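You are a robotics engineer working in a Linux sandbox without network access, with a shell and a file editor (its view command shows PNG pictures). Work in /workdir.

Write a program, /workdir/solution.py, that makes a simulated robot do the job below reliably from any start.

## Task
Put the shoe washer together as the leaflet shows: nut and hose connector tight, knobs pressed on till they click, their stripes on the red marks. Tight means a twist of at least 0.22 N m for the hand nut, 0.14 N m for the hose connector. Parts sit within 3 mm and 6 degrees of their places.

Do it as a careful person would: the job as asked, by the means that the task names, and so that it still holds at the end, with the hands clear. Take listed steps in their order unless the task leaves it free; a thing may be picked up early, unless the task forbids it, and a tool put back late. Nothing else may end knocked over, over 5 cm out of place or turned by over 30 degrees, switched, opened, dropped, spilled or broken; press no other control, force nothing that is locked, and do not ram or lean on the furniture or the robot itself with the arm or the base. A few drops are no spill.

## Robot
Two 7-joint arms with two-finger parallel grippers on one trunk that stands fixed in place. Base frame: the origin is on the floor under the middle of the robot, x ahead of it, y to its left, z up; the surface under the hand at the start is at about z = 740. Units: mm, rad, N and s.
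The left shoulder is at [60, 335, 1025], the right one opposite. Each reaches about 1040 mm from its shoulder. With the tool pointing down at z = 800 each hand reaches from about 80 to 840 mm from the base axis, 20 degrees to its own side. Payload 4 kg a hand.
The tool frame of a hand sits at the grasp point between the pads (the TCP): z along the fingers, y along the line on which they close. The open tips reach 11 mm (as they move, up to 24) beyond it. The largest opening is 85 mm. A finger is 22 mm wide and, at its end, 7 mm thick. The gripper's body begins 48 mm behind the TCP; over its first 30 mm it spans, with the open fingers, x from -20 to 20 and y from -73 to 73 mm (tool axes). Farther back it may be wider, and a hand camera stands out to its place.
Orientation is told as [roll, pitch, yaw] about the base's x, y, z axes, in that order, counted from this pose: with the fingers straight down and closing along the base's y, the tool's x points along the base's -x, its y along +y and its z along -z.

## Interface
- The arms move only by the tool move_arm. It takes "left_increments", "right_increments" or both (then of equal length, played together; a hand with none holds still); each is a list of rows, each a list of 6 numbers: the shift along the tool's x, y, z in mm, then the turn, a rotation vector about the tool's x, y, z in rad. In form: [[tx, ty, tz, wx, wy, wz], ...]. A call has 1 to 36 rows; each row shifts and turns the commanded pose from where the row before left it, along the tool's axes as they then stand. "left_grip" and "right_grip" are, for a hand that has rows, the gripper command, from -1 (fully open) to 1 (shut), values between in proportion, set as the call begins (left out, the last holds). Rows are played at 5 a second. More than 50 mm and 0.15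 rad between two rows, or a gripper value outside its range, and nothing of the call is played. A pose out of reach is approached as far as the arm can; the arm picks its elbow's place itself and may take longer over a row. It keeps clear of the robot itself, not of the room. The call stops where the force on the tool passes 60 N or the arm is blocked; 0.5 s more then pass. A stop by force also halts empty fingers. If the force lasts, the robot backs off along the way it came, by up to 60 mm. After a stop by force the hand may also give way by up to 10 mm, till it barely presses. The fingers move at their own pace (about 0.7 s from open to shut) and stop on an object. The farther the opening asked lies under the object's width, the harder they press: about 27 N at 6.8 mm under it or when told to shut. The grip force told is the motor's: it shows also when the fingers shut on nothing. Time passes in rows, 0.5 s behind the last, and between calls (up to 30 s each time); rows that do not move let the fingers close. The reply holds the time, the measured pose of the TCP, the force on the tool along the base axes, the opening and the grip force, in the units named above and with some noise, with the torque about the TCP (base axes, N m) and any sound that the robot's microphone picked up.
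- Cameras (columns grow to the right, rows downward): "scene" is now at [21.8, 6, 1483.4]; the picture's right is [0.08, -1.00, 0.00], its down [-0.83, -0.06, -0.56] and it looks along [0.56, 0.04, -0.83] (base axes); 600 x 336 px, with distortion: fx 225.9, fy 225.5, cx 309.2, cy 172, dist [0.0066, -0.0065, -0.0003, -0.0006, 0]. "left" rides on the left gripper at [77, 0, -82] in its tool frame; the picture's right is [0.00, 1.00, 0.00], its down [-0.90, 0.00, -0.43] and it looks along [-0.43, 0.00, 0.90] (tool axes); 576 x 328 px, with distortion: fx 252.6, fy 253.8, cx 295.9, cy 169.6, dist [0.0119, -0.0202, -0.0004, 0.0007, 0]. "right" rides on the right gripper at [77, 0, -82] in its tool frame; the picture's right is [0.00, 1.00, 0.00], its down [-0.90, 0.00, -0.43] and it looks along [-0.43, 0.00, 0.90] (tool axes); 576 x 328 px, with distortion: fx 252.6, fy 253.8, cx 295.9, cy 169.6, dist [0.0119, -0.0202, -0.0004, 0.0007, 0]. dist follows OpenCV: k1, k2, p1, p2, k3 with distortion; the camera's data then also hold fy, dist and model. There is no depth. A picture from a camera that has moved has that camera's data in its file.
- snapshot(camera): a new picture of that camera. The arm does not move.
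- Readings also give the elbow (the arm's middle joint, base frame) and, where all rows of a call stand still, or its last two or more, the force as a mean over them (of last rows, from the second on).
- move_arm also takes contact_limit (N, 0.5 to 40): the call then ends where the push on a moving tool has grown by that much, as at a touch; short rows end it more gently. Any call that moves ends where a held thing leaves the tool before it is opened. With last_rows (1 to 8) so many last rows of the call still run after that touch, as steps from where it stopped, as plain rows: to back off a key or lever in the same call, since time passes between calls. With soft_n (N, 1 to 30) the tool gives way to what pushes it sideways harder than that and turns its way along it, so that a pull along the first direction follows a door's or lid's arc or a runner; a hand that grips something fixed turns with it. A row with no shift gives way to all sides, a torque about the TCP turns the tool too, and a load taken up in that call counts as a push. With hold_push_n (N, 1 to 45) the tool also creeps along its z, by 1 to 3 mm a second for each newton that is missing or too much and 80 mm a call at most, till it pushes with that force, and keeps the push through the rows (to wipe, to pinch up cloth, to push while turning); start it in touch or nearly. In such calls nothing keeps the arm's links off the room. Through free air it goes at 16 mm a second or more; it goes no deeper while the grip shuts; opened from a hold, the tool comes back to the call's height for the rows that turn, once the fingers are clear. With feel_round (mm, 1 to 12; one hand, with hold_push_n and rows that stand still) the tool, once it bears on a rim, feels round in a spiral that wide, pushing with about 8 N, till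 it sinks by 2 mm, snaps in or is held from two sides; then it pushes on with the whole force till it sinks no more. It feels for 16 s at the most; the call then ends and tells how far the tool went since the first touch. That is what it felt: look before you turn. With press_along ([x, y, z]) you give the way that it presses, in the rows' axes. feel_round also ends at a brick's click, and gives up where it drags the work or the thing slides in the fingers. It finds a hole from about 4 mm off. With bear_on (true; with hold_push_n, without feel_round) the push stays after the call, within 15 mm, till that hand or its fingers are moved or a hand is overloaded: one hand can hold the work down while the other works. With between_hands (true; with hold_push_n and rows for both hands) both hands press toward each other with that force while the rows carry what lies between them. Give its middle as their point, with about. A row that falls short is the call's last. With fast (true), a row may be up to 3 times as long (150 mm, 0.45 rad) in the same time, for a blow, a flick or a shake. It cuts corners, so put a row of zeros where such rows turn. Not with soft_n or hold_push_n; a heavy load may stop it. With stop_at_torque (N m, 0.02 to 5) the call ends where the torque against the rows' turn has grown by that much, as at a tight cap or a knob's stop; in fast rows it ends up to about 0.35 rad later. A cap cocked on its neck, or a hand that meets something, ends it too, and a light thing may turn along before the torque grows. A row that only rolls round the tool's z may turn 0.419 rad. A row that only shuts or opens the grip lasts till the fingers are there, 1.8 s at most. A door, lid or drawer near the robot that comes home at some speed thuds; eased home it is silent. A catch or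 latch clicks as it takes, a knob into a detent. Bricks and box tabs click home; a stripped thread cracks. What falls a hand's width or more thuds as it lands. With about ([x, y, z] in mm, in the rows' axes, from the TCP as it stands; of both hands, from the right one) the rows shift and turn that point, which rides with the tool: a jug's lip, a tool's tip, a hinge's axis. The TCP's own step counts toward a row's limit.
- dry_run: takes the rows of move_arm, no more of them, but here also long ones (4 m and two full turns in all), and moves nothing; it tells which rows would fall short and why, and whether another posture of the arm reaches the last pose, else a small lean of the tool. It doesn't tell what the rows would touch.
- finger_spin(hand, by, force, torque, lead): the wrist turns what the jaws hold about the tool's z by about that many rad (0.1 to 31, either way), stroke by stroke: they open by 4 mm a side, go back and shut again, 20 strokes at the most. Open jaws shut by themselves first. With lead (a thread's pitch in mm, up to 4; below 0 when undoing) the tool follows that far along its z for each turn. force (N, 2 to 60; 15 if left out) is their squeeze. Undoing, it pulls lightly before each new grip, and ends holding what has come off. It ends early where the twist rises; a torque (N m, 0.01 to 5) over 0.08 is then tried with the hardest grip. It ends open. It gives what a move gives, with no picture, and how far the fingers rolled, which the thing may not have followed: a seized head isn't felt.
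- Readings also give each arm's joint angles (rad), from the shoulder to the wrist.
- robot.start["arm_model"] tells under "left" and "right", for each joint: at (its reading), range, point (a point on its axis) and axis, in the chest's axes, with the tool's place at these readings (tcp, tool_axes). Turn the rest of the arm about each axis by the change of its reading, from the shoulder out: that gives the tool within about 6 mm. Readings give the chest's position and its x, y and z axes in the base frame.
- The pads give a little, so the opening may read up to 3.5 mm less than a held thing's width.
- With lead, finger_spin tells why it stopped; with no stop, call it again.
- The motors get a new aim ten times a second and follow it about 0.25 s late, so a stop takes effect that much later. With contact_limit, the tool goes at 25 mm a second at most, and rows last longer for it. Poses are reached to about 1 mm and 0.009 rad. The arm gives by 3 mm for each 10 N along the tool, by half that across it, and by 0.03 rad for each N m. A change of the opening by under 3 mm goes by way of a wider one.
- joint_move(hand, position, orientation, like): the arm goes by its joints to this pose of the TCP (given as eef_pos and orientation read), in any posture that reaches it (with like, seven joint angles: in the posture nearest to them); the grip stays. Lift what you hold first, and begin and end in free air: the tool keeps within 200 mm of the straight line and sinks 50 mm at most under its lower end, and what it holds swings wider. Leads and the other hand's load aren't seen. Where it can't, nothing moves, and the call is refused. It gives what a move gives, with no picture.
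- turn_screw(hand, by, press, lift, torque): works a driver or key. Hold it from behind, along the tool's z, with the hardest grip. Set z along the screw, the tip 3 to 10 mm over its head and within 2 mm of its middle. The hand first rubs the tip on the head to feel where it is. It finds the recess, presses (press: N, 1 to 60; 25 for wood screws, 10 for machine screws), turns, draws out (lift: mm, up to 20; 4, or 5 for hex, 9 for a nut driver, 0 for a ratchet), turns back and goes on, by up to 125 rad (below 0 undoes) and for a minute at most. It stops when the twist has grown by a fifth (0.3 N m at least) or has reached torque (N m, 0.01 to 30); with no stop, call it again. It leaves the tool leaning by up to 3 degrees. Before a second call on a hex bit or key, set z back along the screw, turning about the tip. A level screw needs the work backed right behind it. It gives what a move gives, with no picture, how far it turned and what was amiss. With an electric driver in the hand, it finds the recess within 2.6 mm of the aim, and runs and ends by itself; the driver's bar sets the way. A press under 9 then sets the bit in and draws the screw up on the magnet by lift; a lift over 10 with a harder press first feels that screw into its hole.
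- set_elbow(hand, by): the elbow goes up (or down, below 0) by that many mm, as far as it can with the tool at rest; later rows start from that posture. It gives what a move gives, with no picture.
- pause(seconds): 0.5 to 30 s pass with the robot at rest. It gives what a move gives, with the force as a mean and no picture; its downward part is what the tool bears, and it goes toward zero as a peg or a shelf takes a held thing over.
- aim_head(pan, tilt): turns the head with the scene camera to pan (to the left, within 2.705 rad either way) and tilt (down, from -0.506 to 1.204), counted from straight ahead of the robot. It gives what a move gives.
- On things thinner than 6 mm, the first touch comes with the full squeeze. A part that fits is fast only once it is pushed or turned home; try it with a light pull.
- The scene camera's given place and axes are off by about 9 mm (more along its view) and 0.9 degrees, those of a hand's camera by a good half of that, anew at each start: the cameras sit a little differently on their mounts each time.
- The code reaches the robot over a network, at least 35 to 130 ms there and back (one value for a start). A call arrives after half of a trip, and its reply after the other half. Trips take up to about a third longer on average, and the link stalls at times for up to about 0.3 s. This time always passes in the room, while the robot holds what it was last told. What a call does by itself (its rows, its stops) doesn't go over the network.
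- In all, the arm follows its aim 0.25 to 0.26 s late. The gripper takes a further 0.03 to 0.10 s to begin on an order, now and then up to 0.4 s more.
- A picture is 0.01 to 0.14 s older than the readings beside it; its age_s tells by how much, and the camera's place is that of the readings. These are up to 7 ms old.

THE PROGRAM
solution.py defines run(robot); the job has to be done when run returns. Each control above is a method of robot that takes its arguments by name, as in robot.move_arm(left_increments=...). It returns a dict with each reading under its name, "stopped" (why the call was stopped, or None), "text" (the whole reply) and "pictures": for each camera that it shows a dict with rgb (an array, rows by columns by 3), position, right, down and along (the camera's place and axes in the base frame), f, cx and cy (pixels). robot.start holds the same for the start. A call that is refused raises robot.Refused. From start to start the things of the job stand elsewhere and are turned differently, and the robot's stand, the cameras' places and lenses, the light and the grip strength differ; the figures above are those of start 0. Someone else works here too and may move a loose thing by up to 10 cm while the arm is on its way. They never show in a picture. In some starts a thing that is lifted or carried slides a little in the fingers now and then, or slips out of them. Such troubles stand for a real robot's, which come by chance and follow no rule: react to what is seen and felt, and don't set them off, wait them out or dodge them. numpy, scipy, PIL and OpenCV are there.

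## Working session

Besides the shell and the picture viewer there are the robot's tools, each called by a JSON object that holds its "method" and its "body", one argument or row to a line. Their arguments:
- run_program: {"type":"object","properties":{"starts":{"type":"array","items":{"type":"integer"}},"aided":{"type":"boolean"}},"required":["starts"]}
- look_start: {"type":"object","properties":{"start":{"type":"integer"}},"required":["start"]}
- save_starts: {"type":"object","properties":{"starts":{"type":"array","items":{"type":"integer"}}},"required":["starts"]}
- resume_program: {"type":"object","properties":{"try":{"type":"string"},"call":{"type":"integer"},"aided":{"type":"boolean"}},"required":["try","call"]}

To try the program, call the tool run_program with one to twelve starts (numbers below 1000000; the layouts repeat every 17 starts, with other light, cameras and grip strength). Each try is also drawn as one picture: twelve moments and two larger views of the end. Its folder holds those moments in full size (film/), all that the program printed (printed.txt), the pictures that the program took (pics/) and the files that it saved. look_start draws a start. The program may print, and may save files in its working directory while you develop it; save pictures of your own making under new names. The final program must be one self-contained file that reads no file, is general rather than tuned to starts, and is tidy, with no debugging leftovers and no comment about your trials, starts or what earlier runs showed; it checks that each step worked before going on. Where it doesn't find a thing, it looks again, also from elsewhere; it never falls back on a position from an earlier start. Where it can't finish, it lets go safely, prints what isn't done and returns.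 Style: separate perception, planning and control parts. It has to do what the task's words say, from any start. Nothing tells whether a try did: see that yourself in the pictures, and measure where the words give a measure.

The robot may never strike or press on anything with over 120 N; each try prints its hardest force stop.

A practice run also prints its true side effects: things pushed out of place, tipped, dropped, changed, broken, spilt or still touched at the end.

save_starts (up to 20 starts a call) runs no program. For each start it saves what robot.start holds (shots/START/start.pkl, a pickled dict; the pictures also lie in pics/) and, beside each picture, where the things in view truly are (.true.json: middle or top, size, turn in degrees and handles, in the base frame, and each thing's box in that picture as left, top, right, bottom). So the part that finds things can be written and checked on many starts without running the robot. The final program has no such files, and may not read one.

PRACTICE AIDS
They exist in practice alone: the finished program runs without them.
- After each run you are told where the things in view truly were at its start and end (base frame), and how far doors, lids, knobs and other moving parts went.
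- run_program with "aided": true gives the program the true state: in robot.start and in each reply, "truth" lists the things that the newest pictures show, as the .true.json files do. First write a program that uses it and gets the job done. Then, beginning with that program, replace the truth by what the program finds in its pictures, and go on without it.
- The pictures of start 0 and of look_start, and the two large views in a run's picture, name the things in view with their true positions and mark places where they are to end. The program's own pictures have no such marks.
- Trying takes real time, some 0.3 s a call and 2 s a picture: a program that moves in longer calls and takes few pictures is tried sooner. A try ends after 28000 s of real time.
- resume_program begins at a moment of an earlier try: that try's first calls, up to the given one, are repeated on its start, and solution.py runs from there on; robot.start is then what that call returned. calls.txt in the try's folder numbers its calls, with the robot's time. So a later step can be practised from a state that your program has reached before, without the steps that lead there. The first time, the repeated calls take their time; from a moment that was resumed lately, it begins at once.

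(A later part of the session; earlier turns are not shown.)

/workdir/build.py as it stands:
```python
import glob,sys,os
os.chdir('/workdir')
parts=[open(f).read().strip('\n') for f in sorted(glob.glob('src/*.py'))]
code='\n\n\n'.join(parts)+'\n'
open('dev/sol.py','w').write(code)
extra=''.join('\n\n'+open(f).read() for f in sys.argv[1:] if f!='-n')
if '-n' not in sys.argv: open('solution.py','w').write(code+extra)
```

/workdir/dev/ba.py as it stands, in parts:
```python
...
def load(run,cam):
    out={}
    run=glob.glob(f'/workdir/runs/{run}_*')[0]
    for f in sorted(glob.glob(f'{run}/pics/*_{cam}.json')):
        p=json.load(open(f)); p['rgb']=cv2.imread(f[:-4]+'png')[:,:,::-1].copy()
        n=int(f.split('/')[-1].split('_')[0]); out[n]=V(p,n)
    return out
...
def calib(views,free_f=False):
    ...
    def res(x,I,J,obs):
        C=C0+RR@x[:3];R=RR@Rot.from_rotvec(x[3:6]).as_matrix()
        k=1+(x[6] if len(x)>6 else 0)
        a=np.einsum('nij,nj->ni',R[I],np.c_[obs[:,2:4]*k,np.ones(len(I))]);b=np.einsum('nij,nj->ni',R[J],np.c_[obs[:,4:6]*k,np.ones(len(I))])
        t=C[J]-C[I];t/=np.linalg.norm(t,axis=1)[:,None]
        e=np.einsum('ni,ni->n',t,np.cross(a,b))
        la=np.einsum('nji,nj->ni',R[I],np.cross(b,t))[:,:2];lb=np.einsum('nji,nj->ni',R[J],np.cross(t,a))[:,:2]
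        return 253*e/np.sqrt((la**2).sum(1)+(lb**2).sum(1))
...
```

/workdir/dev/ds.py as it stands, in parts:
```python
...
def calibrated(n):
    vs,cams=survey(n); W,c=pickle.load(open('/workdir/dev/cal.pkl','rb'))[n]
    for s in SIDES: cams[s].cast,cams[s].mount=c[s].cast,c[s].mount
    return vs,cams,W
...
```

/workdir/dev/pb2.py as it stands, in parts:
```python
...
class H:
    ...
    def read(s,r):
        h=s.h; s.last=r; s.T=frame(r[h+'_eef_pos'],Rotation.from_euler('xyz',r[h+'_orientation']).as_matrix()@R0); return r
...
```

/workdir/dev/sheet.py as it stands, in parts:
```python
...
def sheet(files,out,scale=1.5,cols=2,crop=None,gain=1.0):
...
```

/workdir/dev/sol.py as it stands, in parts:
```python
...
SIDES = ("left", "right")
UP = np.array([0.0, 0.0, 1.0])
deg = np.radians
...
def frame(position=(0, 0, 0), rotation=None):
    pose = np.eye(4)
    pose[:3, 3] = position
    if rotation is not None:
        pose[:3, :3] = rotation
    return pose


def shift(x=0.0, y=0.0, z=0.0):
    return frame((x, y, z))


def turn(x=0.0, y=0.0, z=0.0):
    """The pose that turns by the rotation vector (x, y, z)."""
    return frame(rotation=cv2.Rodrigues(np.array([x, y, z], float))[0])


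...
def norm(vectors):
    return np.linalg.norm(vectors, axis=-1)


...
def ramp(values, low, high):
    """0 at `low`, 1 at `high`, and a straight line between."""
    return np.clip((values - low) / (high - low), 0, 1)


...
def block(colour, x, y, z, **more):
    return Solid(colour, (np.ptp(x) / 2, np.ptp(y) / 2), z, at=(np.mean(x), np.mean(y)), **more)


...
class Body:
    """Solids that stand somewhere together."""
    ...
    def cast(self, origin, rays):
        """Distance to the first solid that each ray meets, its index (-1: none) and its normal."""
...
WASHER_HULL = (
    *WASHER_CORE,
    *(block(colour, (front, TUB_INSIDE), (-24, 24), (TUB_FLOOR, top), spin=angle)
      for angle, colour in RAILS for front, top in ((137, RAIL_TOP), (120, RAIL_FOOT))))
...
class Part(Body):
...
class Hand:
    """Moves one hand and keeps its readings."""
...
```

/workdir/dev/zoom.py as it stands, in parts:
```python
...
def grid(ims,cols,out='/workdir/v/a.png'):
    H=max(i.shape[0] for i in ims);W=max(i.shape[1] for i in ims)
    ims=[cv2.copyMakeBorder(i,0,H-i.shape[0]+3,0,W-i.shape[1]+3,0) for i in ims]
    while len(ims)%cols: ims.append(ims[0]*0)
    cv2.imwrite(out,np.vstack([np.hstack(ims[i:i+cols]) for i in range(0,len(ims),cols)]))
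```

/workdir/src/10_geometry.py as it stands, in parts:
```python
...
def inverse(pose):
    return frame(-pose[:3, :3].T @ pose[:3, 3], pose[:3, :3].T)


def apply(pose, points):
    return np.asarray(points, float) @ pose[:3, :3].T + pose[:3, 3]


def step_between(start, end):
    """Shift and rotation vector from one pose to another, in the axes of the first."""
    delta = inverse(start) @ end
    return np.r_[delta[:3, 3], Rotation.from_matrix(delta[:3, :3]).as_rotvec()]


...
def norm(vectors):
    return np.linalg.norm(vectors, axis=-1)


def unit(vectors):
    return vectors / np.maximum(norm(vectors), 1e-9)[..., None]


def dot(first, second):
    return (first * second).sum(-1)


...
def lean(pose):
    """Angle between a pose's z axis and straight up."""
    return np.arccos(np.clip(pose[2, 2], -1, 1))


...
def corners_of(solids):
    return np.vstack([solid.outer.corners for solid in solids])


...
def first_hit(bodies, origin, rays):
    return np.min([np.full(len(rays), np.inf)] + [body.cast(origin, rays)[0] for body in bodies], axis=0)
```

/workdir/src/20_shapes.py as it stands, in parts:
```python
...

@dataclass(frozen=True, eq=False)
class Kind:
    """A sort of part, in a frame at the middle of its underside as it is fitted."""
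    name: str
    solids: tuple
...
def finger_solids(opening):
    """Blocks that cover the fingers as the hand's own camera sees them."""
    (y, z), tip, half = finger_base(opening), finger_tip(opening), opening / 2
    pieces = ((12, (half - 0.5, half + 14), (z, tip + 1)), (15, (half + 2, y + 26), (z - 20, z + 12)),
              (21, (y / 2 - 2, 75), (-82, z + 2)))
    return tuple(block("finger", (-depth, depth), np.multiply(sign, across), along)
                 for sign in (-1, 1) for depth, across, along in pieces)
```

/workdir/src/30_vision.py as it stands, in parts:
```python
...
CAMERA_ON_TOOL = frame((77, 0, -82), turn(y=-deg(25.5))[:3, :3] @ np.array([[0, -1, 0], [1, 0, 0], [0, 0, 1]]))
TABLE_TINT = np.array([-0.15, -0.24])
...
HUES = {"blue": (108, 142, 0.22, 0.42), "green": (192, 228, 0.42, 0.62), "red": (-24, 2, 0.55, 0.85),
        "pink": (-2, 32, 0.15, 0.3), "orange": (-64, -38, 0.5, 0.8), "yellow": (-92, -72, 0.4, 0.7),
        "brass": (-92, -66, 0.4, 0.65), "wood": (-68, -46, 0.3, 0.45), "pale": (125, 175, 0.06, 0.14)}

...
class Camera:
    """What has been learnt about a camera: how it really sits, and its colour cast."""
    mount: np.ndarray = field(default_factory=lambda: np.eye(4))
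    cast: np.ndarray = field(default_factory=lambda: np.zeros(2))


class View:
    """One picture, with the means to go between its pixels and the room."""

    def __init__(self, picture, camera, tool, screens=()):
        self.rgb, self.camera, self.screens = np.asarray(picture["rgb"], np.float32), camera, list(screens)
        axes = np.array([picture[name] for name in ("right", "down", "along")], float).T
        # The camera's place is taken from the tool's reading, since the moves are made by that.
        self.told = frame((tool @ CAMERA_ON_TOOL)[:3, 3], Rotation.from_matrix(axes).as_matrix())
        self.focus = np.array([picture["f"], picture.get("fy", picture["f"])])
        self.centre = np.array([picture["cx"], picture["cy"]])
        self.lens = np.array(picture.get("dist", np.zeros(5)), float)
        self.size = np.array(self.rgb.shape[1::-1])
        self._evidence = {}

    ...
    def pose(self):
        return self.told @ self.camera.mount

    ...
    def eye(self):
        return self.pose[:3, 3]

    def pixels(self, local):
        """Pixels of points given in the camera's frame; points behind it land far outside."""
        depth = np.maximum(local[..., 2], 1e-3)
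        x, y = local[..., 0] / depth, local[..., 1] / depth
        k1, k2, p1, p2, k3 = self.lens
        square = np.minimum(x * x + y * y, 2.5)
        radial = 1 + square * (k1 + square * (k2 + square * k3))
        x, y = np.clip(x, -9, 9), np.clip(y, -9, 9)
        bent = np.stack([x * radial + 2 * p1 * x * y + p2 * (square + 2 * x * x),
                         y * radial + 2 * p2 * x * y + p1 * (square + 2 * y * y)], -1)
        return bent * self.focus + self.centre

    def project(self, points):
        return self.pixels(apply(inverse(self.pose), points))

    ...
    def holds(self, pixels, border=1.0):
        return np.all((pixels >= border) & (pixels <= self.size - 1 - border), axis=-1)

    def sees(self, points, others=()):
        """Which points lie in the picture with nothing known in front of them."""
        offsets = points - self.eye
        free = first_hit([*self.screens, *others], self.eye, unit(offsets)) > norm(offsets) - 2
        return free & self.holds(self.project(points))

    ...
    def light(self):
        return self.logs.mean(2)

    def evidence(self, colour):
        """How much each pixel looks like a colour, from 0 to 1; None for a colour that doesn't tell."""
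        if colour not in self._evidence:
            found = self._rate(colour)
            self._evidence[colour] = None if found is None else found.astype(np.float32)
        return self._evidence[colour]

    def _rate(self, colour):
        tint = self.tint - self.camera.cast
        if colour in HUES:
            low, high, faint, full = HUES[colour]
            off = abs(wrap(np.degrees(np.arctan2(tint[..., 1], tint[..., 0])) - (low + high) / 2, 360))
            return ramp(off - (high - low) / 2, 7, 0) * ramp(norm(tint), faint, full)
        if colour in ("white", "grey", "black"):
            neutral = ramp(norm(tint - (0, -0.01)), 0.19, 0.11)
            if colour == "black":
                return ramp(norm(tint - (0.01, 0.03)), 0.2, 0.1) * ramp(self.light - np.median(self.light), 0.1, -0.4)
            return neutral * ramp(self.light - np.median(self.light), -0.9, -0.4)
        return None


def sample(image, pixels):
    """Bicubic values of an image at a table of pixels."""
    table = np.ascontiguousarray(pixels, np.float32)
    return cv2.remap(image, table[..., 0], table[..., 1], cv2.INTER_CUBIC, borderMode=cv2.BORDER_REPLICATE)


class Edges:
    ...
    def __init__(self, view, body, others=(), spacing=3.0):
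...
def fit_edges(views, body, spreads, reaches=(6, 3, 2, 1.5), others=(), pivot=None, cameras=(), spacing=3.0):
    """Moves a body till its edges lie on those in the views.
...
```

View /workdir/v/a.png

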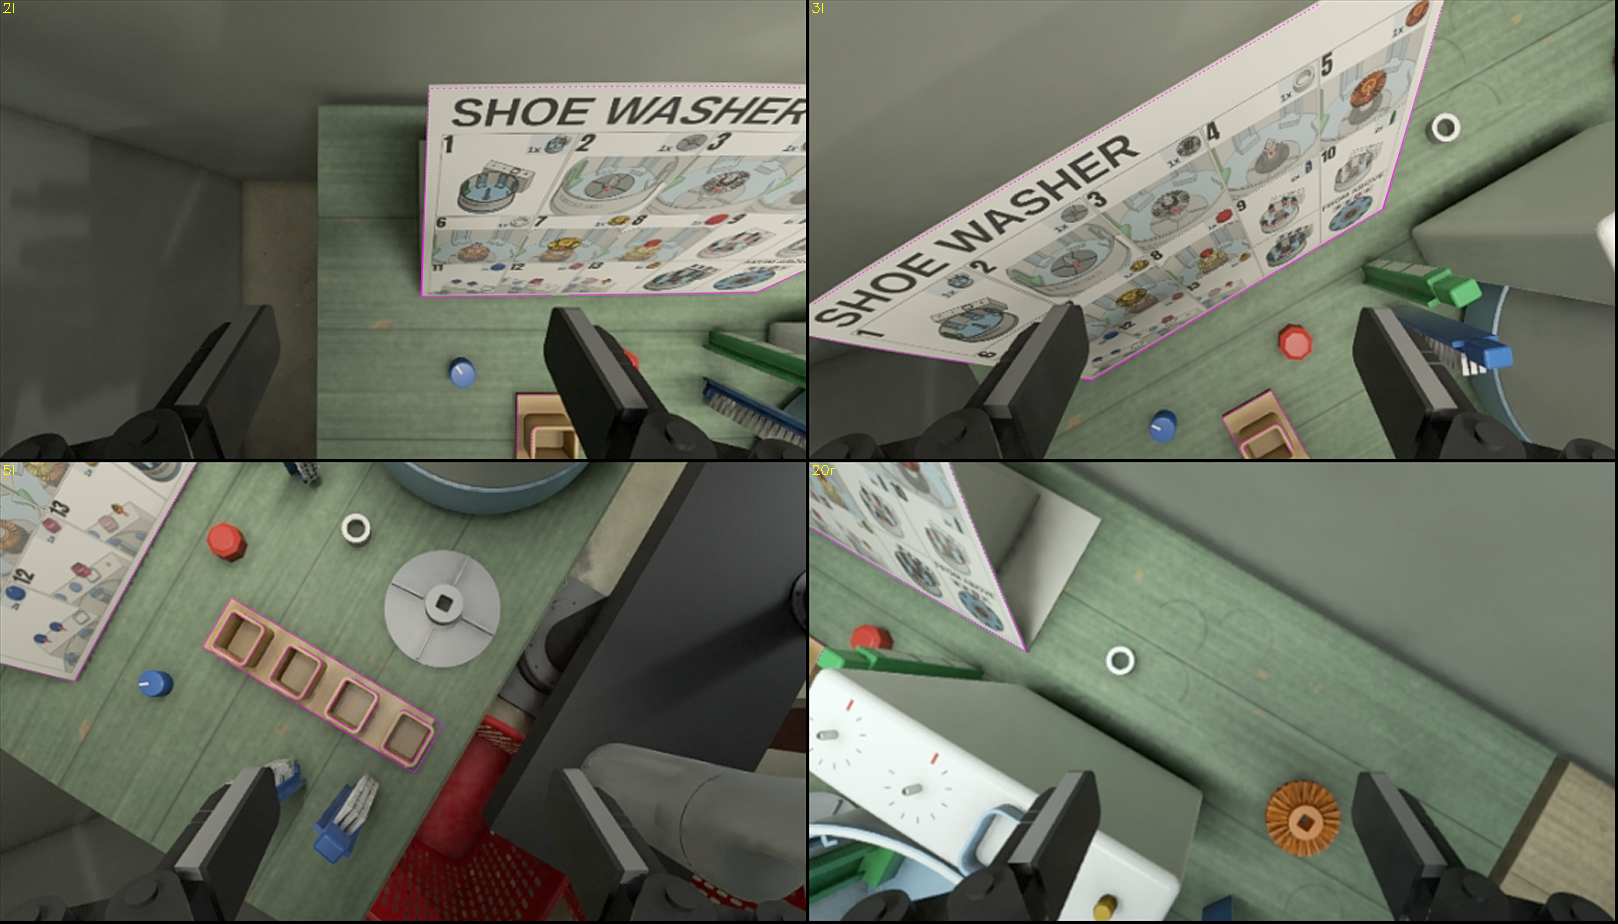

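```bash
cd /workdir; python3 - <<'E'
s=open('src/20_shapes.py').read()
s=s.replace('''

@dataclass(frozen=True, eq=False)
class Kind:''','''
# The furniture.  The table's frame lies on its top, the leaflet's under the lower edge of its sheet.
TABLE_HEIGHT = 740.0
TABLE = (block("table", (-350, 350), (-600, 600), (-30, 0), edges="t"),)
WALL = (block("wall", (345, 445), (-1500, 1500), (0, 1500)),)
RACK = (block("wood", (-151, 151), (-35, 35), (0, 8), edges="t"),
        block("wood", (-146, 146), (-29, 29), (8, 39), edges=""))
SHEET = (block("print", (0, 300), (-210, 210), (-3, 0), edges="t"),)
SHEET_ON_STAND = shift(z=4.7) @ turn(y=-deg(60))
STAND = (block("print", (0, 197), (-210, 210), (0, 5)), block("print", (100, 190), (-170, 170), (5, 165)))


@dataclass(frozen=True, eq=False)
class Kind:''')
open('src/20_shapes.py','w').write(s)
s=open('src/30_vision.py').read()
s=s.replace('''    """What has been learnt about a camera: how it really sits, and its colour cast."""
    mount: np.ndarray = field(default_factory=lambda: np.eye(4))
    cast: np.ndarray = field(default_factory=lambda: np.zeros(2))
''','''    """What has been learnt about a camera: how it really sits, its colour cast and its exposure."""
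    mount: np.ndarray = field(default_factory=lambda: np.eye(4))
    cast: np.ndarray = field(default_factory=lambda: np.zeros(2))
    level: float = 4.5      # log brightness of the table

    def balance(self, views):
        """Takes cast and exposure from the table, whose green is the commonest tint of its sort."""
        tints = np.vstack([view.tint[::4, ::4].reshape(-1, 2) for view in views])
        lights = np.concatenate([view.light[::4, ::4].ravel() for view in views])
        tint = TABLE_TINT
        for width in (0.1, 0.08, 0.06, 0.05, 0.05):
            weights = np.exp(-(norm(tints - tint) / width) ** 2) * (lights > 3.5) + 1e-12
            tint = weights @ tints / weights.sum()
        self.cast, self.level = tint - TABLE_TINT, weights @ lights / weights.sum()
        for view in views:
            view.rated.clear()
''')
s=s.replace("self._evidence","self.rated")
s=s.replace('''        # The camera's place is taken from the tool's reading, since the moves are made by that.
        self.told = frame((tool @ CAMERA_ON_TOOL)[:3, 3], Rotation.from_matrix(axes).as_matrix())
''','''        # A hand camera's place is taken from the tool's reading, since the moves are made by that.
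        place = picture["position"] if tool is None else (tool @ CAMERA_ON_TOOL)[:3, 3]
        self.told = frame(place, Rotation.from_matrix(axes).as_matrix())
''').replace("def __init__(self, picture, camera, tool, screens=()):","def __init__(self, picture, camera, tool=None, screens=()):")
a=s.index('        if colour in ("white", "grey", "black"):'); b=s.index('def sample(')
s=s[:a]+'''        light = self.light - self.camera.level
        if colour == "table":
            return ramp(norm(tint - TABLE_TINT), 0.14, 0.08)
        if colour == "black":
            return ramp(norm(tint - (0.0, 0.01)), 0.22, 0.12) * ramp(light, 0.2, -0.3)
        if colour in ("white", "grey", "print"):
            dim, bright = (-0.3, 0.2) if colour == "grey" else (0.0, 0.4)
            return ramp(norm(tint - (0, -0.01)), 0.19, 0.11) * ramp(light, dim, bright)
        return None


'''+s[b:]
open('src/30_vision.py','w').write(s)
E
python3 build.py -n; cd dev; cat >> ds.py <<'E'
def starts(n,cams):
    st=pickle.load(open(f'/workdir/shots/{n}/start.pkl','rb'))
    class R: start=st
    out=[View(st['pictures']['scene'],cams['scene'])]
    for s in SIDES:
        h=Hand(R,s); out.append(View(st['pictures'][s],cams[s],h.pose,[Body(finger_solids(85),h.pose)]))
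    return out
def evid(v,colours,s=1):
    pal={'white':(255,255,255),'grey':(128,128,128),'black':(255,0,255),'blue':(255,80,0),'green':(0,255,0),'table':(0,70,0),'pale':(255,255,0),'red':(0,0,255),'pink':(160,120,255),'wood':(0,80,160),'orange':(0,140,255),'yellow':(0,255,255),'brass':(0,200,200)}
    im=np.zeros(v.rgb.shape,np.float32)
    for c in colours: e=v.evidence(c)[...,None]; im=im*(1-e)+e*np.array(pal[c])
    return cv2.resize(im.astype(np.uint8),None,fx=s,fy=s)
E
python3 -c "
from ds import *
cal=pickle.load(open('cal.pkl','rb')); ims=[]
for n in range(17):
    vs,cams,W=calibrated(n); old={s:cams[s].cast for s in SIDES}; st=starts(n,cams); row=[]
    cams['scene'].balance(st[:1])
    for s,v in zip(SIDES,st[1:]):
        cams[s].balance([v]); row+=[s[0],cams[s].cast-old[s],round(cams[s].level,2)]
        cams[s].balance([v for v in vs if v.side==s]); row+=[cams[s].cast-old[s],round(cams[s].level,2)]
        cal[n][1][s].cast,cal[n][1][s].level=cams[s].cast,cams[s].level
    print(n,cams['scene'].cast,round(cams['scene'].level,2),*row)
    if n in (3,4,11,13): ims+=[evid(v,['table','grey','white','black','pale','blue','green','red','pink','wood','orange','yellow'],.75) for v in (st[0],vs[4],vs[16],vs[15])]
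pickle.dump(cal,open('cal.pkl','wb'))
grid(ims,4)"; sed -i 's/cams\[s\].cast,cams\[s\].mount=c\[s\].cast,c\[s\].mount/cams[s].cast,cams[s].mount,cams[s].level=c[s].cast,c[s].mount,c[s].level/' ds.py
```

```text
0 [0.04 0.13] 4.4 l [-0.01 -0.  ] 4.32 [-0.  0.] 4.48 r [-0.01  0.  ] 4.36 [-0.01 -0.01] 4.49
1 [0.05 0.17] 4.38 l [-0.01 -0.  ] 4.21 [-0. -0.] 4.55 r [-0.01 -0.  ] 4.37 [-0.01 -0.01] 4.42
2 [-0.03  0.01] 4.41 l [-0.01 -0.  ] 4.39 [-0.01  0.  ] 4.56 r [-0.01  0.  ] 4.42 [-0.01 -0.01] 4.56
3 [0.13 0.09] 4.21 l [-0.01  0.  ] 4.64 [-0.01  0.  ] 4.82 r [-0.01  0.  ] 4.32 [-0.01  0.  ] 4.6
4 [-0.01 -0.  ] 4.02 l [-0.01 -0.01] 4.14 [-0.01 -0.01] 4.51 r [-0.01  0.01] 4.1 [-0.01  0.  ] 4.17
5 [ 0.13 -0.02] 4.1 l [-0.    0.01] 4.47 [-0.    0.01] 4.47 r [-0.01  0.  ] 4.3 [-0.01  0.01] 4.48
6 [0.09 0.06] 4.3 l [-0.01 -0.  ] 4.58 [-0.01  0.01] 4.67 r [-0.    0.01] 4.64 [-0.01  0.  ] 4.69
7 [-0.    0.02] 4.23 l [-0.01 -0.  ] 4.26 [-0.01  0.  ] 4.47 r [-0.01 -0.  ] 4.48 [-0.02 -0.01] 4.48
8 [0.1  0.09] 4.49 l [-0.01 -0.  ] 4.3 [-0.01 -0.  ] 4.56 r [-0.01 -0.  ] 4.25 [-0.01 -0.  ] 4.37
9 [0.12 0.11] 4.36 l [-0.01 -0.  ] 4.28 [-0.  0.] 4.54 r [-0.  0.] 4.5 [-0.01 -0.01] 4.64
10 [ 0.02 -0.07] 4.33 l [-0.01 -0.01] 4.42 [-0.01 -0.  ] 4.55 r [-0.01 -0.  ] 4.39 [-0.01 -0.01] 4.51
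11 [0.1  0.13] 4.32 l [-0.01 -0.  ] 4.32 [-0.  0.] 4.66 r [-0.01  0.  ] 4.36 [-0.01  0.  ] 4.48
12 [0.04 0.1 ] 4.19 l [-0.  0.] 4.42 [-0.  0.] 4.48 r [-0.01 -0.  ] 4.36 [-0.01 -0.  ] 4.52
13 [-0.03  0.06] 4.25 l [-0.02 -0.01] 4.43 [-0.  0.] 4.78 r [-0.01 -0.  ] 4.3 [-0.01 -0.  ] 4.49
14 [0.11 0.12] 4.39 l [-0.01 -0.  ] 4.33 [-0. -0.] 4.57 r [-0.01 -0.  ] 4.3 [-0.01 -0.01] 4.48
15 [ 0.06 -0.03] 4.5 l [-0.01 -0.  ] 4.59 [-0.01  0.  ] 4.68 r [-0.01  0.01] 4.42 [-0.01  0.01] 4.67
16 [0.07 0.15] 4.25 l [-0.01 -0.  ] 4.56 [-0.01  0.01] 4.73 r [-0.01  0.01] 4.39 [-0.01  0.  ] 4.56
```

View /workdir/v/a.png

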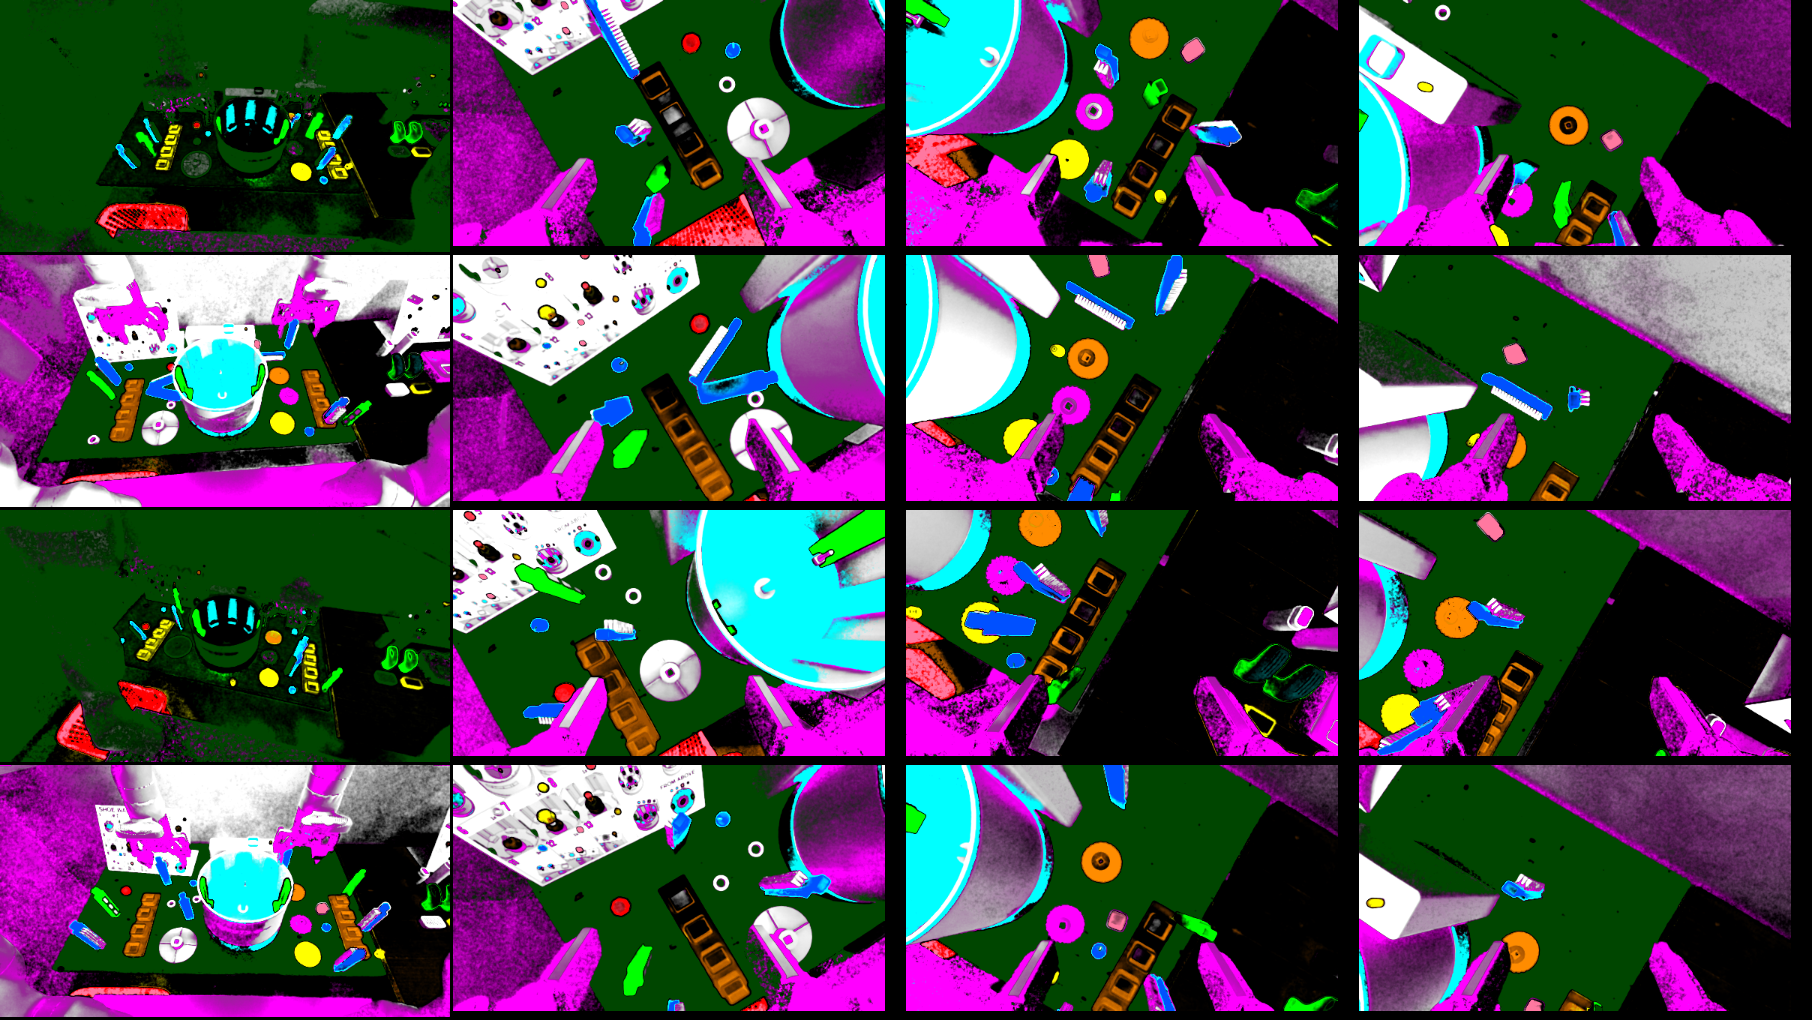

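```bash
cd /workdir; python3 - <<'E'
s=open('src/30_vision.py').read()
s=s.replace('"wood": (-68, -46, 0.3, 0.45)','"wood": (-70, -44, 0.15, 0.3)')
s=s.replace('''    def __init__(self, picture, camera, tool=None, screens=()):''','''    def __init__(self, picture, camera, tool, screens=()):''')
s=s.replace('''        # A hand camera's place is taken from the tool's reading, since the moves are made by that.
        place = picture["position"] if tool is None else (tool @ CAMERA_ON_TOOL)[:3, 3]
        self.told = frame(place, Rotation.from_matrix(axes).as_matrix())
''','''        # The camera's place is taken from the tool's reading, since the moves are made by that.
        self.told = frame((tool @ CAMERA_ON_TOOL)[:3, 3], Rotation.from_matrix(axes).as_matrix())
''')
s=s.replace('''        tints = np.vstack([view.tint[::4, ::4].reshape(-1, 2) for view in views])
        lights = np.concatenate([view.light[::4, ::4].ravel() for view in views])
''','''        steep = [view.rays(view.grid)[:, 2].reshape(view.grid.shape[:2]) < -0.75 for view in views]
        tints = np.vstack([view.tint[1::3, 1::3][chosen] for view, chosen in zip(views, steep)])
        lights = np.concatenate([view.light[1::3, 1::3][chosen] for view, chosen in zip(views, steep)])
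''')
s=s.replace('''        self.rated = {}
''','''        self.grid = np.stack(np.meshgrid(*(np.arange(1, size, 3) for size in self.size)), -1)
        self.rated = {}
''')
open('src/30_vision.py','w').write(s)
E
cat > src/40_finding.py <<'E'
# ======================================================================================
# Perception: finding things
# ======================================================================================

CHANCE = np.random.default_rng(0)
# Colours that a surface of another colour may be taken for.
LOOKS_LIKE = {"white": ("grey", "black"), "grey": ("white",), "black": ("white", "grey"), "mesh": ("white", "grey"),
              "casing": ("white", "grey", "black", "blue", "print"), "steel": ("white", "grey", "black"),
              "wall": ("white", "grey", "black", "print"), "wood": ("orange", "brass", "grey"),
              "orange": ("brass", "wood"), "yellow": ("brass",), "red": ("pink",), "blue": ("black",),
              "print": (*HUES, "white", "grey", "black", "table"), "finger": (*HUES, "white", "grey", "black", "table")}


class Sight:
    """A view together with the known things in it, which hide some of it and account for some."""

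    def __init__(self, view, bodies=()):
        self.view, self.rays = view, view.rays(view.grid)
        self.depth = np.full(view.grid.shape[:2], 1e5, np.float32)
        self.known, self._gains = {}, {}
        for body in (*view.screens, *bodies):
            self.add(body)

    def add(self, body):
        depth, index, _ = (part.reshape(*self.depth.shape, -1) for part in body.cast(self.view.eye, self.rays))
        index = np.where(depth < self.depth[..., None], index, -1)[..., 0]
        self.depth, self._gains = np.minimum(self.depth, depth[..., 0], dtype=np.float32), {}
        colours = np.array([solid.colour for solid in body.solids] + [""])[index]
        for colour in set(colours[index >= 0]):
            covered = index >= 0 if isinstance(body, Part) else colours == colour
            for alike in (colour, *LOOKS_LIKE.get(colour, ())):
                self.known[alike] = self.known.get(alike, False) | ndimage.binary_dilation(covered)

    def at(self, table, pixels):
        """Entries of a table over the view's grid at pixels."""
        cells = np.clip(pixels // 3, 0, np.array(table.shape[::-1]) - 1).astype(int)
        return table[cells[..., 1], cells[..., 0]]

    def gain(self, colour):
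        """Up to 1 where the picture has a colour, down to -1 where not, 0 where known things account for it."""
        if colour not in self._gains:
            gain = 2 * self.view.evidence(colour) - 1
            if colour in self.known:
                known = self.known[colour].repeat(3, 0).repeat(3, 1)[:len(gain), :gain.shape[1]]
                gain[:len(known), :known.shape[1]][known] = 0
            self._gains[colour] = gain
        return self._gains[colour]

    def votes(self, colour, points):
        """The gain at each point of a table of points; 0 where it can't be seen."""
        local = apply(inverse(self.view.pose), points).astype(np.float32)
        pixels = self.view.pixels(local)
        gains = cv2.remap(self.gain(colour), pixels[..., 0], pixels[..., 1], cv2.INTER_LINEAR)
        return gains * (self.at(self.depth, pixels) > norm(local) - 8)

    def patches(self, kind):
        """Rays to the patches of about a part's size and colour that nothing known accounts for."""
        shape = self.depth.shape[::-1]
        gain = cv2.resize(np.maximum(self.gain(kind.colour), 0), shape, interpolation=cv2.INTER_AREA)
        width = 0.6 * kind.patch * self.view.focus[0] / 3 / (self.view.eye[2] - TABLE_HEIGHT)
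        contrast = cv2.GaussianBlur(gain, (0, 0), width) - cv2.GaussianBlur(gain, (0, 0), 2.5 * width)
        peaks = (contrast == ndimage.maximum_filter(contrast, int(3 * width) | 3)) & (contrast > 0.1)
        return self.rays[peaks.ravel()], self.depth[peaks]

    def overlap(self, part):
        """How well a part's outline and the patch of its colour agree, and how much of it is in sight."""
        view, colour = self.view, part.kind.colour
        distance = norm(part.middle - view.eye)
        corners, margin = view.project(part.corners()), 7 * view.focus[0] / distance
        low, high = corners.min(0) - margin, corners.max(0) + margin
        if np.any(high < 0) or np.any(low > view.size) or np.any(high - low > 2000):
            return 0.0, 0.0
        stride = max(1.0, np.sqrt(np.prod(high - low) / 3000))
        pixels = np.stack(np.meshgrid(*(np.arange(*ends, stride) for ends in zip(low, high))), -1)
        depth, index, _ = part.cast(view.eye, view.rays(pixels))
        depth, index = depth.reshape(pixels.shape[:2]), index.reshape(pixels.shape[:2])
        own = np.array([solid.colour == colour for solid in part.solids] + [False])[index]
        gain = sample(self.gain(colour), pixels).clip(-1, 1)
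        shown = view.holds(pixels) & (gain != 0) & (self.at(self.depth, pixels) > np.minimum(depth, distance) - 8)
        halo = (ndimage.distance_transform_edt(index < 0) * stride < margin) & (index < 0)
        found = (gain + 1) / 2 * shown
        return (found[own].sum() / max(shown[own].sum() + found[halo].sum(), 1),
                shown[own].sum() / max(own.sum(), 1))


def match(part, sights):
    """A part's mean overlap in some sights, and how many full views of it they add up to."""
    overlaps, shares = np.array([sight.overlap(part) for sight in sights]).T
    return overlaps @ shares ** 2 / max(shares @ shares, 1e-6), shares.sum()


@lru_cache
class Skin:
    """Points all over a shape, by which many poses of it are weighed against pictures at once."""

    def __init__(self, solids, count=330):
        body, corners = Body(solids, np.eye(4)), corners_of(solids)
        self.middle, size = (corners.min(0) + corners.max(0)) / 2, np.ptp(corners, axis=0)
        steps = np.arange(120) + 0.5
        height = 1 - steps / 60
        self.outlooks = np.c_[np.sqrt(1 - height ** 2)[:, None] * np.c_[np.cos(2.4 * steps), np.sin(2.4 * steps)], height]
        eyes = self.middle + self.outlooks * max(600, 1.5 * norm(size))
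        found = []
        for eye in eyes[::3]:
            rays = unit(self.middle + size * CHANCE.uniform(-0.5, 0.5, (250, 3)) - eye)
            depth, index, normals = body.cast(eye, rays)
            found.append(np.c_[eye + rays * np.where(index < 0, 0, depth)[:, None], normals, index][index >= 0])
        found = CHANCE.permutation(np.vstack(found))
        found = found[np.isin([solids[int(index)].colour for index in found[:, 6]], TELLING)]
        for spacing in norm(size) * 0.02 * 1.1 ** np.arange(30):
            cells = np.c_[found[:, :3] // spacing, np.round(found[:, 3:6] * 0.71)]
            chosen = found[np.unique(cells, axis=0, return_index=True)[1]]
            if len(chosen) <= count:
                break
        self.points, self.normals = chosen[:, :3], chosen[:, 3:6]
        self.colours = np.array([solids[int(index)].colour for index in chosen[:, 6]])
        self.shown = np.array([body.cast(eye, unit(self.points - eye))[0] > norm(self.points - eye) - 1 for eye in eyes])
        self.worth = np.where(self.colours == self.colours[np.argmin(chosen[:, 6])], 4, 2) / len(chosen)

    def scores(self, poses, sights, place):
        """Each pose's silhouette, summed over the sights' gains; `place` is where the poses are about."""
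        points = self.points @ poses[:, :3, :3].transpose(0, 2, 1) + poses[:, None, :3, 3]
        total = np.zeros(len(poses))
        for sight in sights:
            eyes = np.einsum("nji,nj->ni", poses[:, :3, :3], sight.view.eye - poses[:, :3, 3])
            offsets = eyes - self.middle
            facing = np.maximum(eyes @ self.normals.T - dot(self.points, self.normals), 0)
            shown = self.shown[np.argmax(offsets @ self.outlooks.T, axis=1)] * facing * self.worth
            for colour in set(self.colours):
                own = self.colours == colour
                total += (dot(sight.votes(colour, points[:, own]), shown[:, own])
                          * norm(place - sight.view.eye) ** 2 / norm(offsets) ** 3)
        return total


def jostled(poses, spreads, middle):
    """Poses shifted and turned at random, in their own axes and about a point of theirs."""
    steps = CHANCE.normal(size=(len(poses), 6)) * spreads
    moves = np.tile(np.eye(4), (len(poses), 1, 1))
    moves[:, :3, :3] = Rotation.from_rotvec(steps[:, 3:]).as_matrix()
    moves[:, :3, 3] = steps[:, :3] + middle - moves[:, :3, :3] @ middle
    return poses @ moves


def climb(rate, poses, spreads, middle, rounds=8):
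    """Breeds poses from the best rated so far; gives the best and its rating."""
    ratings = rate(poses)
    for number in range(rounds):
        best = np.argsort(-ratings)[:max(2, 8 - number)]
        young = jostled(poses[best].repeat(72 // len(best), 0), np.multiply(spreads, 0.72 ** number), middle)
        poses, ratings = np.concatenate([poses[best], young]), np.r_[ratings[best], rate(young)]
    return poses[ratings.argmax()], ratings.max()


def scattered(pose, xs, ys, headings):
    return np.array([pose @ shift(x, y) @ turn(z=angle) for x, y, angle in itertools.product(xs, ys, headings)])


def locate(solids, sights, poses, spread, attitude=np.eye(4)):
    """The level pose, at or near one of `poses`, at which a large thing suits the sights best."""
    skin, place = Skin(solids), poses[:, :3, 3].mean(0)
    spreads = (spread, spread, 0, 0, 0, spread / norm(skin.points - skin.middle).max())
    return climb(lambda tried: skin.scores(tried @ attitude, sights, place), poses, spreads, np.zeros(3), 11)


def seeds(kind, sights, table):
    """Points over the table at which the sights agree on a patch of a part's colour, the likeliest first."""
    rises = np.r_[min(kind.height, 30) / 2, np.arange(20, 200, 6)]
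    lines = []
    for sight in sights:
        rays, depths = sight.patches(kind)
        rays, depths = rays[rays[:, 2] < -0.3], depths[rays[:, 2] < -0.3]
        depths = np.minimum(depths, (TABLE_HEIGHT - sight.view.eye[2]) / rays[:, 2])
        lines += list(sight.view.eye + rays[:, None] * (depths[:, None] + rises / rays[:, 2:])[..., None])
    if not lines:
        return []
    lines = np.array(lines)
    around = [np.zeros(3)] + [apply(turn(z=angle), (0.7 * kind.patch, 0, 0)) for angle in np.arange(6) * np.pi / 3]
    votes = sum(sight.votes(kind.colour, lines + offset) + 0.5 * abs(sight.votes(kind.colour, lines + offset))
                for sight in sights for offset in around) / len(around)
    votes = np.where(table.distance(lines * (1, 1, 0) + TABLE_HEIGHT * UP) < 60, votes - rises / 400, -1)
    points, votes = lines[np.arange(len(lines)), votes.argmax(1)], votes.max(1)
    return [points[number] for number in np.argsort(-votes) if votes[number] > 0.15]


def guess_pose(kind, seed, sights, ground):
    """The pose of a part at a seed: upright on the ground, unless another suits the sights clearly better."""
    skin, corners = Skin(kind.solids), corners_of(kind.solids)
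    eye = min((sight.view.eye for sight in sights), key=lambda place: norm(place - seed))

    def guesses(attitudes):
        poses = np.array([turn(z=CHANCE.uniform(0, 2 * np.pi)) @ attitude for attitude in attitudes])
        on_axis = np.c_[np.zeros((len(poses), 2)), CHANCE.uniform(0, kind.height, len(poses))]
        offsets = np.einsum("nij,nj->ni", poses[:, :3, :3], on_axis)
        poses[:, 2, 3] = ground - (poses[:, 2, :3] @ corners.T).min(1)
        along = (poses[:, 2, 3] + offsets[:, 2] - seed[2]) / (eye[2] - seed[2]) * CHANCE.integers(0, 2, len(poses))
        poses[:, :2, 3] = (seed + along[:, None] * (eye - seed) - offsets + CHANCE.normal(0, 4, offsets.shape))[:, :2]
        return poses

    def rate(poses):
        above = (poses[:, 2, :3] @ corners.T).min(1) + poses[:, 2, 3] - ground
        return skin.scores(poses, sights, seed) * (1 - 0.004 * above.clip(0, 20) + 0.03 * above.clip(-25, 0))

    upright, rating = climb(rate, guesses([np.eye(4)] * 100), (4, 4, 0, 0, 0, 0.5), skin.middle)
    leans = CHANCE.choice([np.pi / 2] * 5 + ([0.3, 0.6, 0.9, 1.2, 1.35] if kind.is_long else [np.pi] * 2), 250)
    other, better = climb(rate, guesses([turn(y=angle) @ turn(z=CHANCE.uniform(0, 2 * np.pi)) for angle in leans]),
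                          (4, 4, 9, 0.09, 0.09, 0.6) if kind.is_long else (4, 4, 4, 0.25, 0.25, 0.5), skin.middle, 10)
    return other if better > max(0.0, rating) * 1.12 and lean(other) > 0.08 else upright


def refine(part, views, others=(), reaches=(4, 2, 1.5)):
    """Fits a part's edges; one that stands upright on the table is kept so."""
    standing = lean(part.pose) < 0.01
    spreads = (4, 4, 0.01 if part.pose[2, 3] == TABLE_HEIGHT else 4, 1e-4, 1e-4, 0.2) if standing else (4, 4, 4, 0.1, 0.1, 0.1)
    return fit_edges(views, part, spreads, reaches, others, frame(part.middle))


def find(kind, sights, table, bodies, wanted):
    """Up to `wanted` parts of a kind; each is added to the sights and to `bodies` as it is found."""
    found, doubtful, tried = [], [], []

    def accept(part):
        found.append(part)
        bodies.append(part)
        for sight in sights:
            sight.add(part)

    for seed in seeds(kind, sights, table):
        if len(found) == wanted or len(tried) > 3 * wanted + 6:
            break
        if any(norm(seed - other) < 20 for other in tried) or any(part.distance(seed) < 12 for part in found):
            continue
        near = [sight for sight in sights if sight.view.sees(seed[None], bodies)[0]]
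        near = sorted(near, key=lambda sight: norm(sight.view.eye - seed))[:7]
        if sum(sight.votes(kind.colour, seed[None, None])[0, 0] != 0 for sight in near) == 0:
            continue
        tried.append(seed)
        ground = seed[2] + 5 - first_hit([table, *bodies], seed + 5 * UP, -UP[None])[0]
        part = Part(kind, guess_pose(kind, seed, near, ground if ground > TABLE_HEIGHT + 45 else TABLE_HEIGHT))
        part.pose = refine(part, [sight.view for sight in near], bodies).pose
        overlap, views = match(part, near)
        if overlap > 0.6 and views > min(1.2, 0.6 * len(sights)):
            accept(part)
        elif overlap > 0.4 and views > 0.3:
            doubtful.append((overlap * min(views, 2), part))
    for _, part in sorted(doubtful, key=lambda pair: -pair[0]):
        overlap, views = match(part, sights)
        if len(found) < wanted and overlap > 0.4 and views > 0.3:
            accept(part)
    return found
E
python3 - <<'E'
s=open('/workdir/src/30_vision.py').read()
s=s.replace('''

@dataclass
class Camera:''','''TELLING = (*HUES, "table", "black", "white", "grey", "print")


@dataclass
class Camera:''',1)
s=s.replace('''        x, y = local[..., 0] / depth, local[..., 1] / depth
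        k1, k2, p1, p2, k3 = self.lens
        square = np.minimum(x * x + y * y, 2.5)
        radial = 1 + square * (k1 + square * (k2 + square * k3))
        x, y = np.clip(x, -9, 9), np.clip(y, -9, 9)
        bent = np.stack([x * radial + 2 * p1 * x * y + p2 * (square + 2 * x * x),
                         y * radial + 2 * p2 * x * y + p1 * (square + 2 * y * y)], -1)
        return bent * self.focus + self.centre
''','''        x, y = np.clip(local[..., 0] / depth, -9, 9), np.clip(local[..., 1] / depth, -9, 9)
        k1, k2, p1, p2, k3, fx, fy, cx, cy = np.r_[self.lens, self.focus, self.centre].tolist()
        square = np.minimum(x * x + y * y, 2.5)
        radial = 1 + square * (k1 + square * (k2 + square * k3)) + 2 * (p1 * y + p2 * x)
        return np.stack([(x * radial + p2 * square) * fx + cx, (y * radial + p1 * square) * fy + cy], -1)
''')
open('/workdir/src/30_vision.py','w').write(s)
s=open('/workdir/src/10_geometry.py').read()
s=s.replace("    return np.linalg.norm(vectors, axis=-1)","    return np.sqrt(dot(vectors, vectors))").replace("    return (first * second).sum(-1)",'    return np.einsum("...i,...i->...", first, second)')
open('/workdir/src/10_geometry.py','w').write(s)
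s=open('/workdir/dev/ds.py').read()
s=s.replace("out=[View(st['pictures']['scene'],cams['scene'])]","out=[]")
open('/workdir/dev/ds.py','w').write(s)
E
python3 build.py -n; cd dev; cat > p1.py <<'E'
from ds import *
for n in range(17):
    vs,cams,W=calibrated(n); cams={s:Camera() for s in SIDES}; st=starts(n,cams); t=time.time()
    for s,v in zip(SIDES,st): cams[s].balance([v])
    S=[Sight(v) for v in st]
    P,r=locate(WASHER_HULL,S,scattered(shift(z=740),range(300,750,45),range(-270,271,45),np.arange(12)*np.pi/6),20)
    print(n,step_between(W,P)[[0,1,5]]*(1,1,57.3),round(r,2),round(time.time()-t,1))
E
python3 p1.py
```

```text
0 [ -2.65   5.86 176.76] 2.32 0.6
1 [-5.9   8.73  1.28] 2.51 0.3
2 [-4.74 -5.01  0.9 ] 2.68 0.3
3 [   2.9   -15.55 -174.88] 1.6 0.2
4 [   0.83    1.81 -179.76] 2.38 0.3
5 [ 0.94  2.6  -0.65] 1.69 0.2
6 [-2.77 -2.48 -0.82] 2.44 0.3
7 [  1.29   5.51 179.65] 2.85 0.3
8 [   1.54  -18.87 -173.57] 1.86 0.3
9 [ 0.58 -8.75  1.16] 1.69 0.2
10 [-3.03 -2.85  0.1 ] 2.53 0.5
11 [-21.11  -7.86  10.8 ] 1.01 0.4
12 [  20.45   -6.64 -165.15] 1.65 0.3
13 [  2.42  -0.18 179.9 ] 2.38 0.3
14 [   3.17    6.27 -179.82] 2.4 0.4
15 [  -3.17    6.36 -179.45] 2.06 0.3
16 [  -5.14    4.82 -179.89] 1.68 0.3
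```

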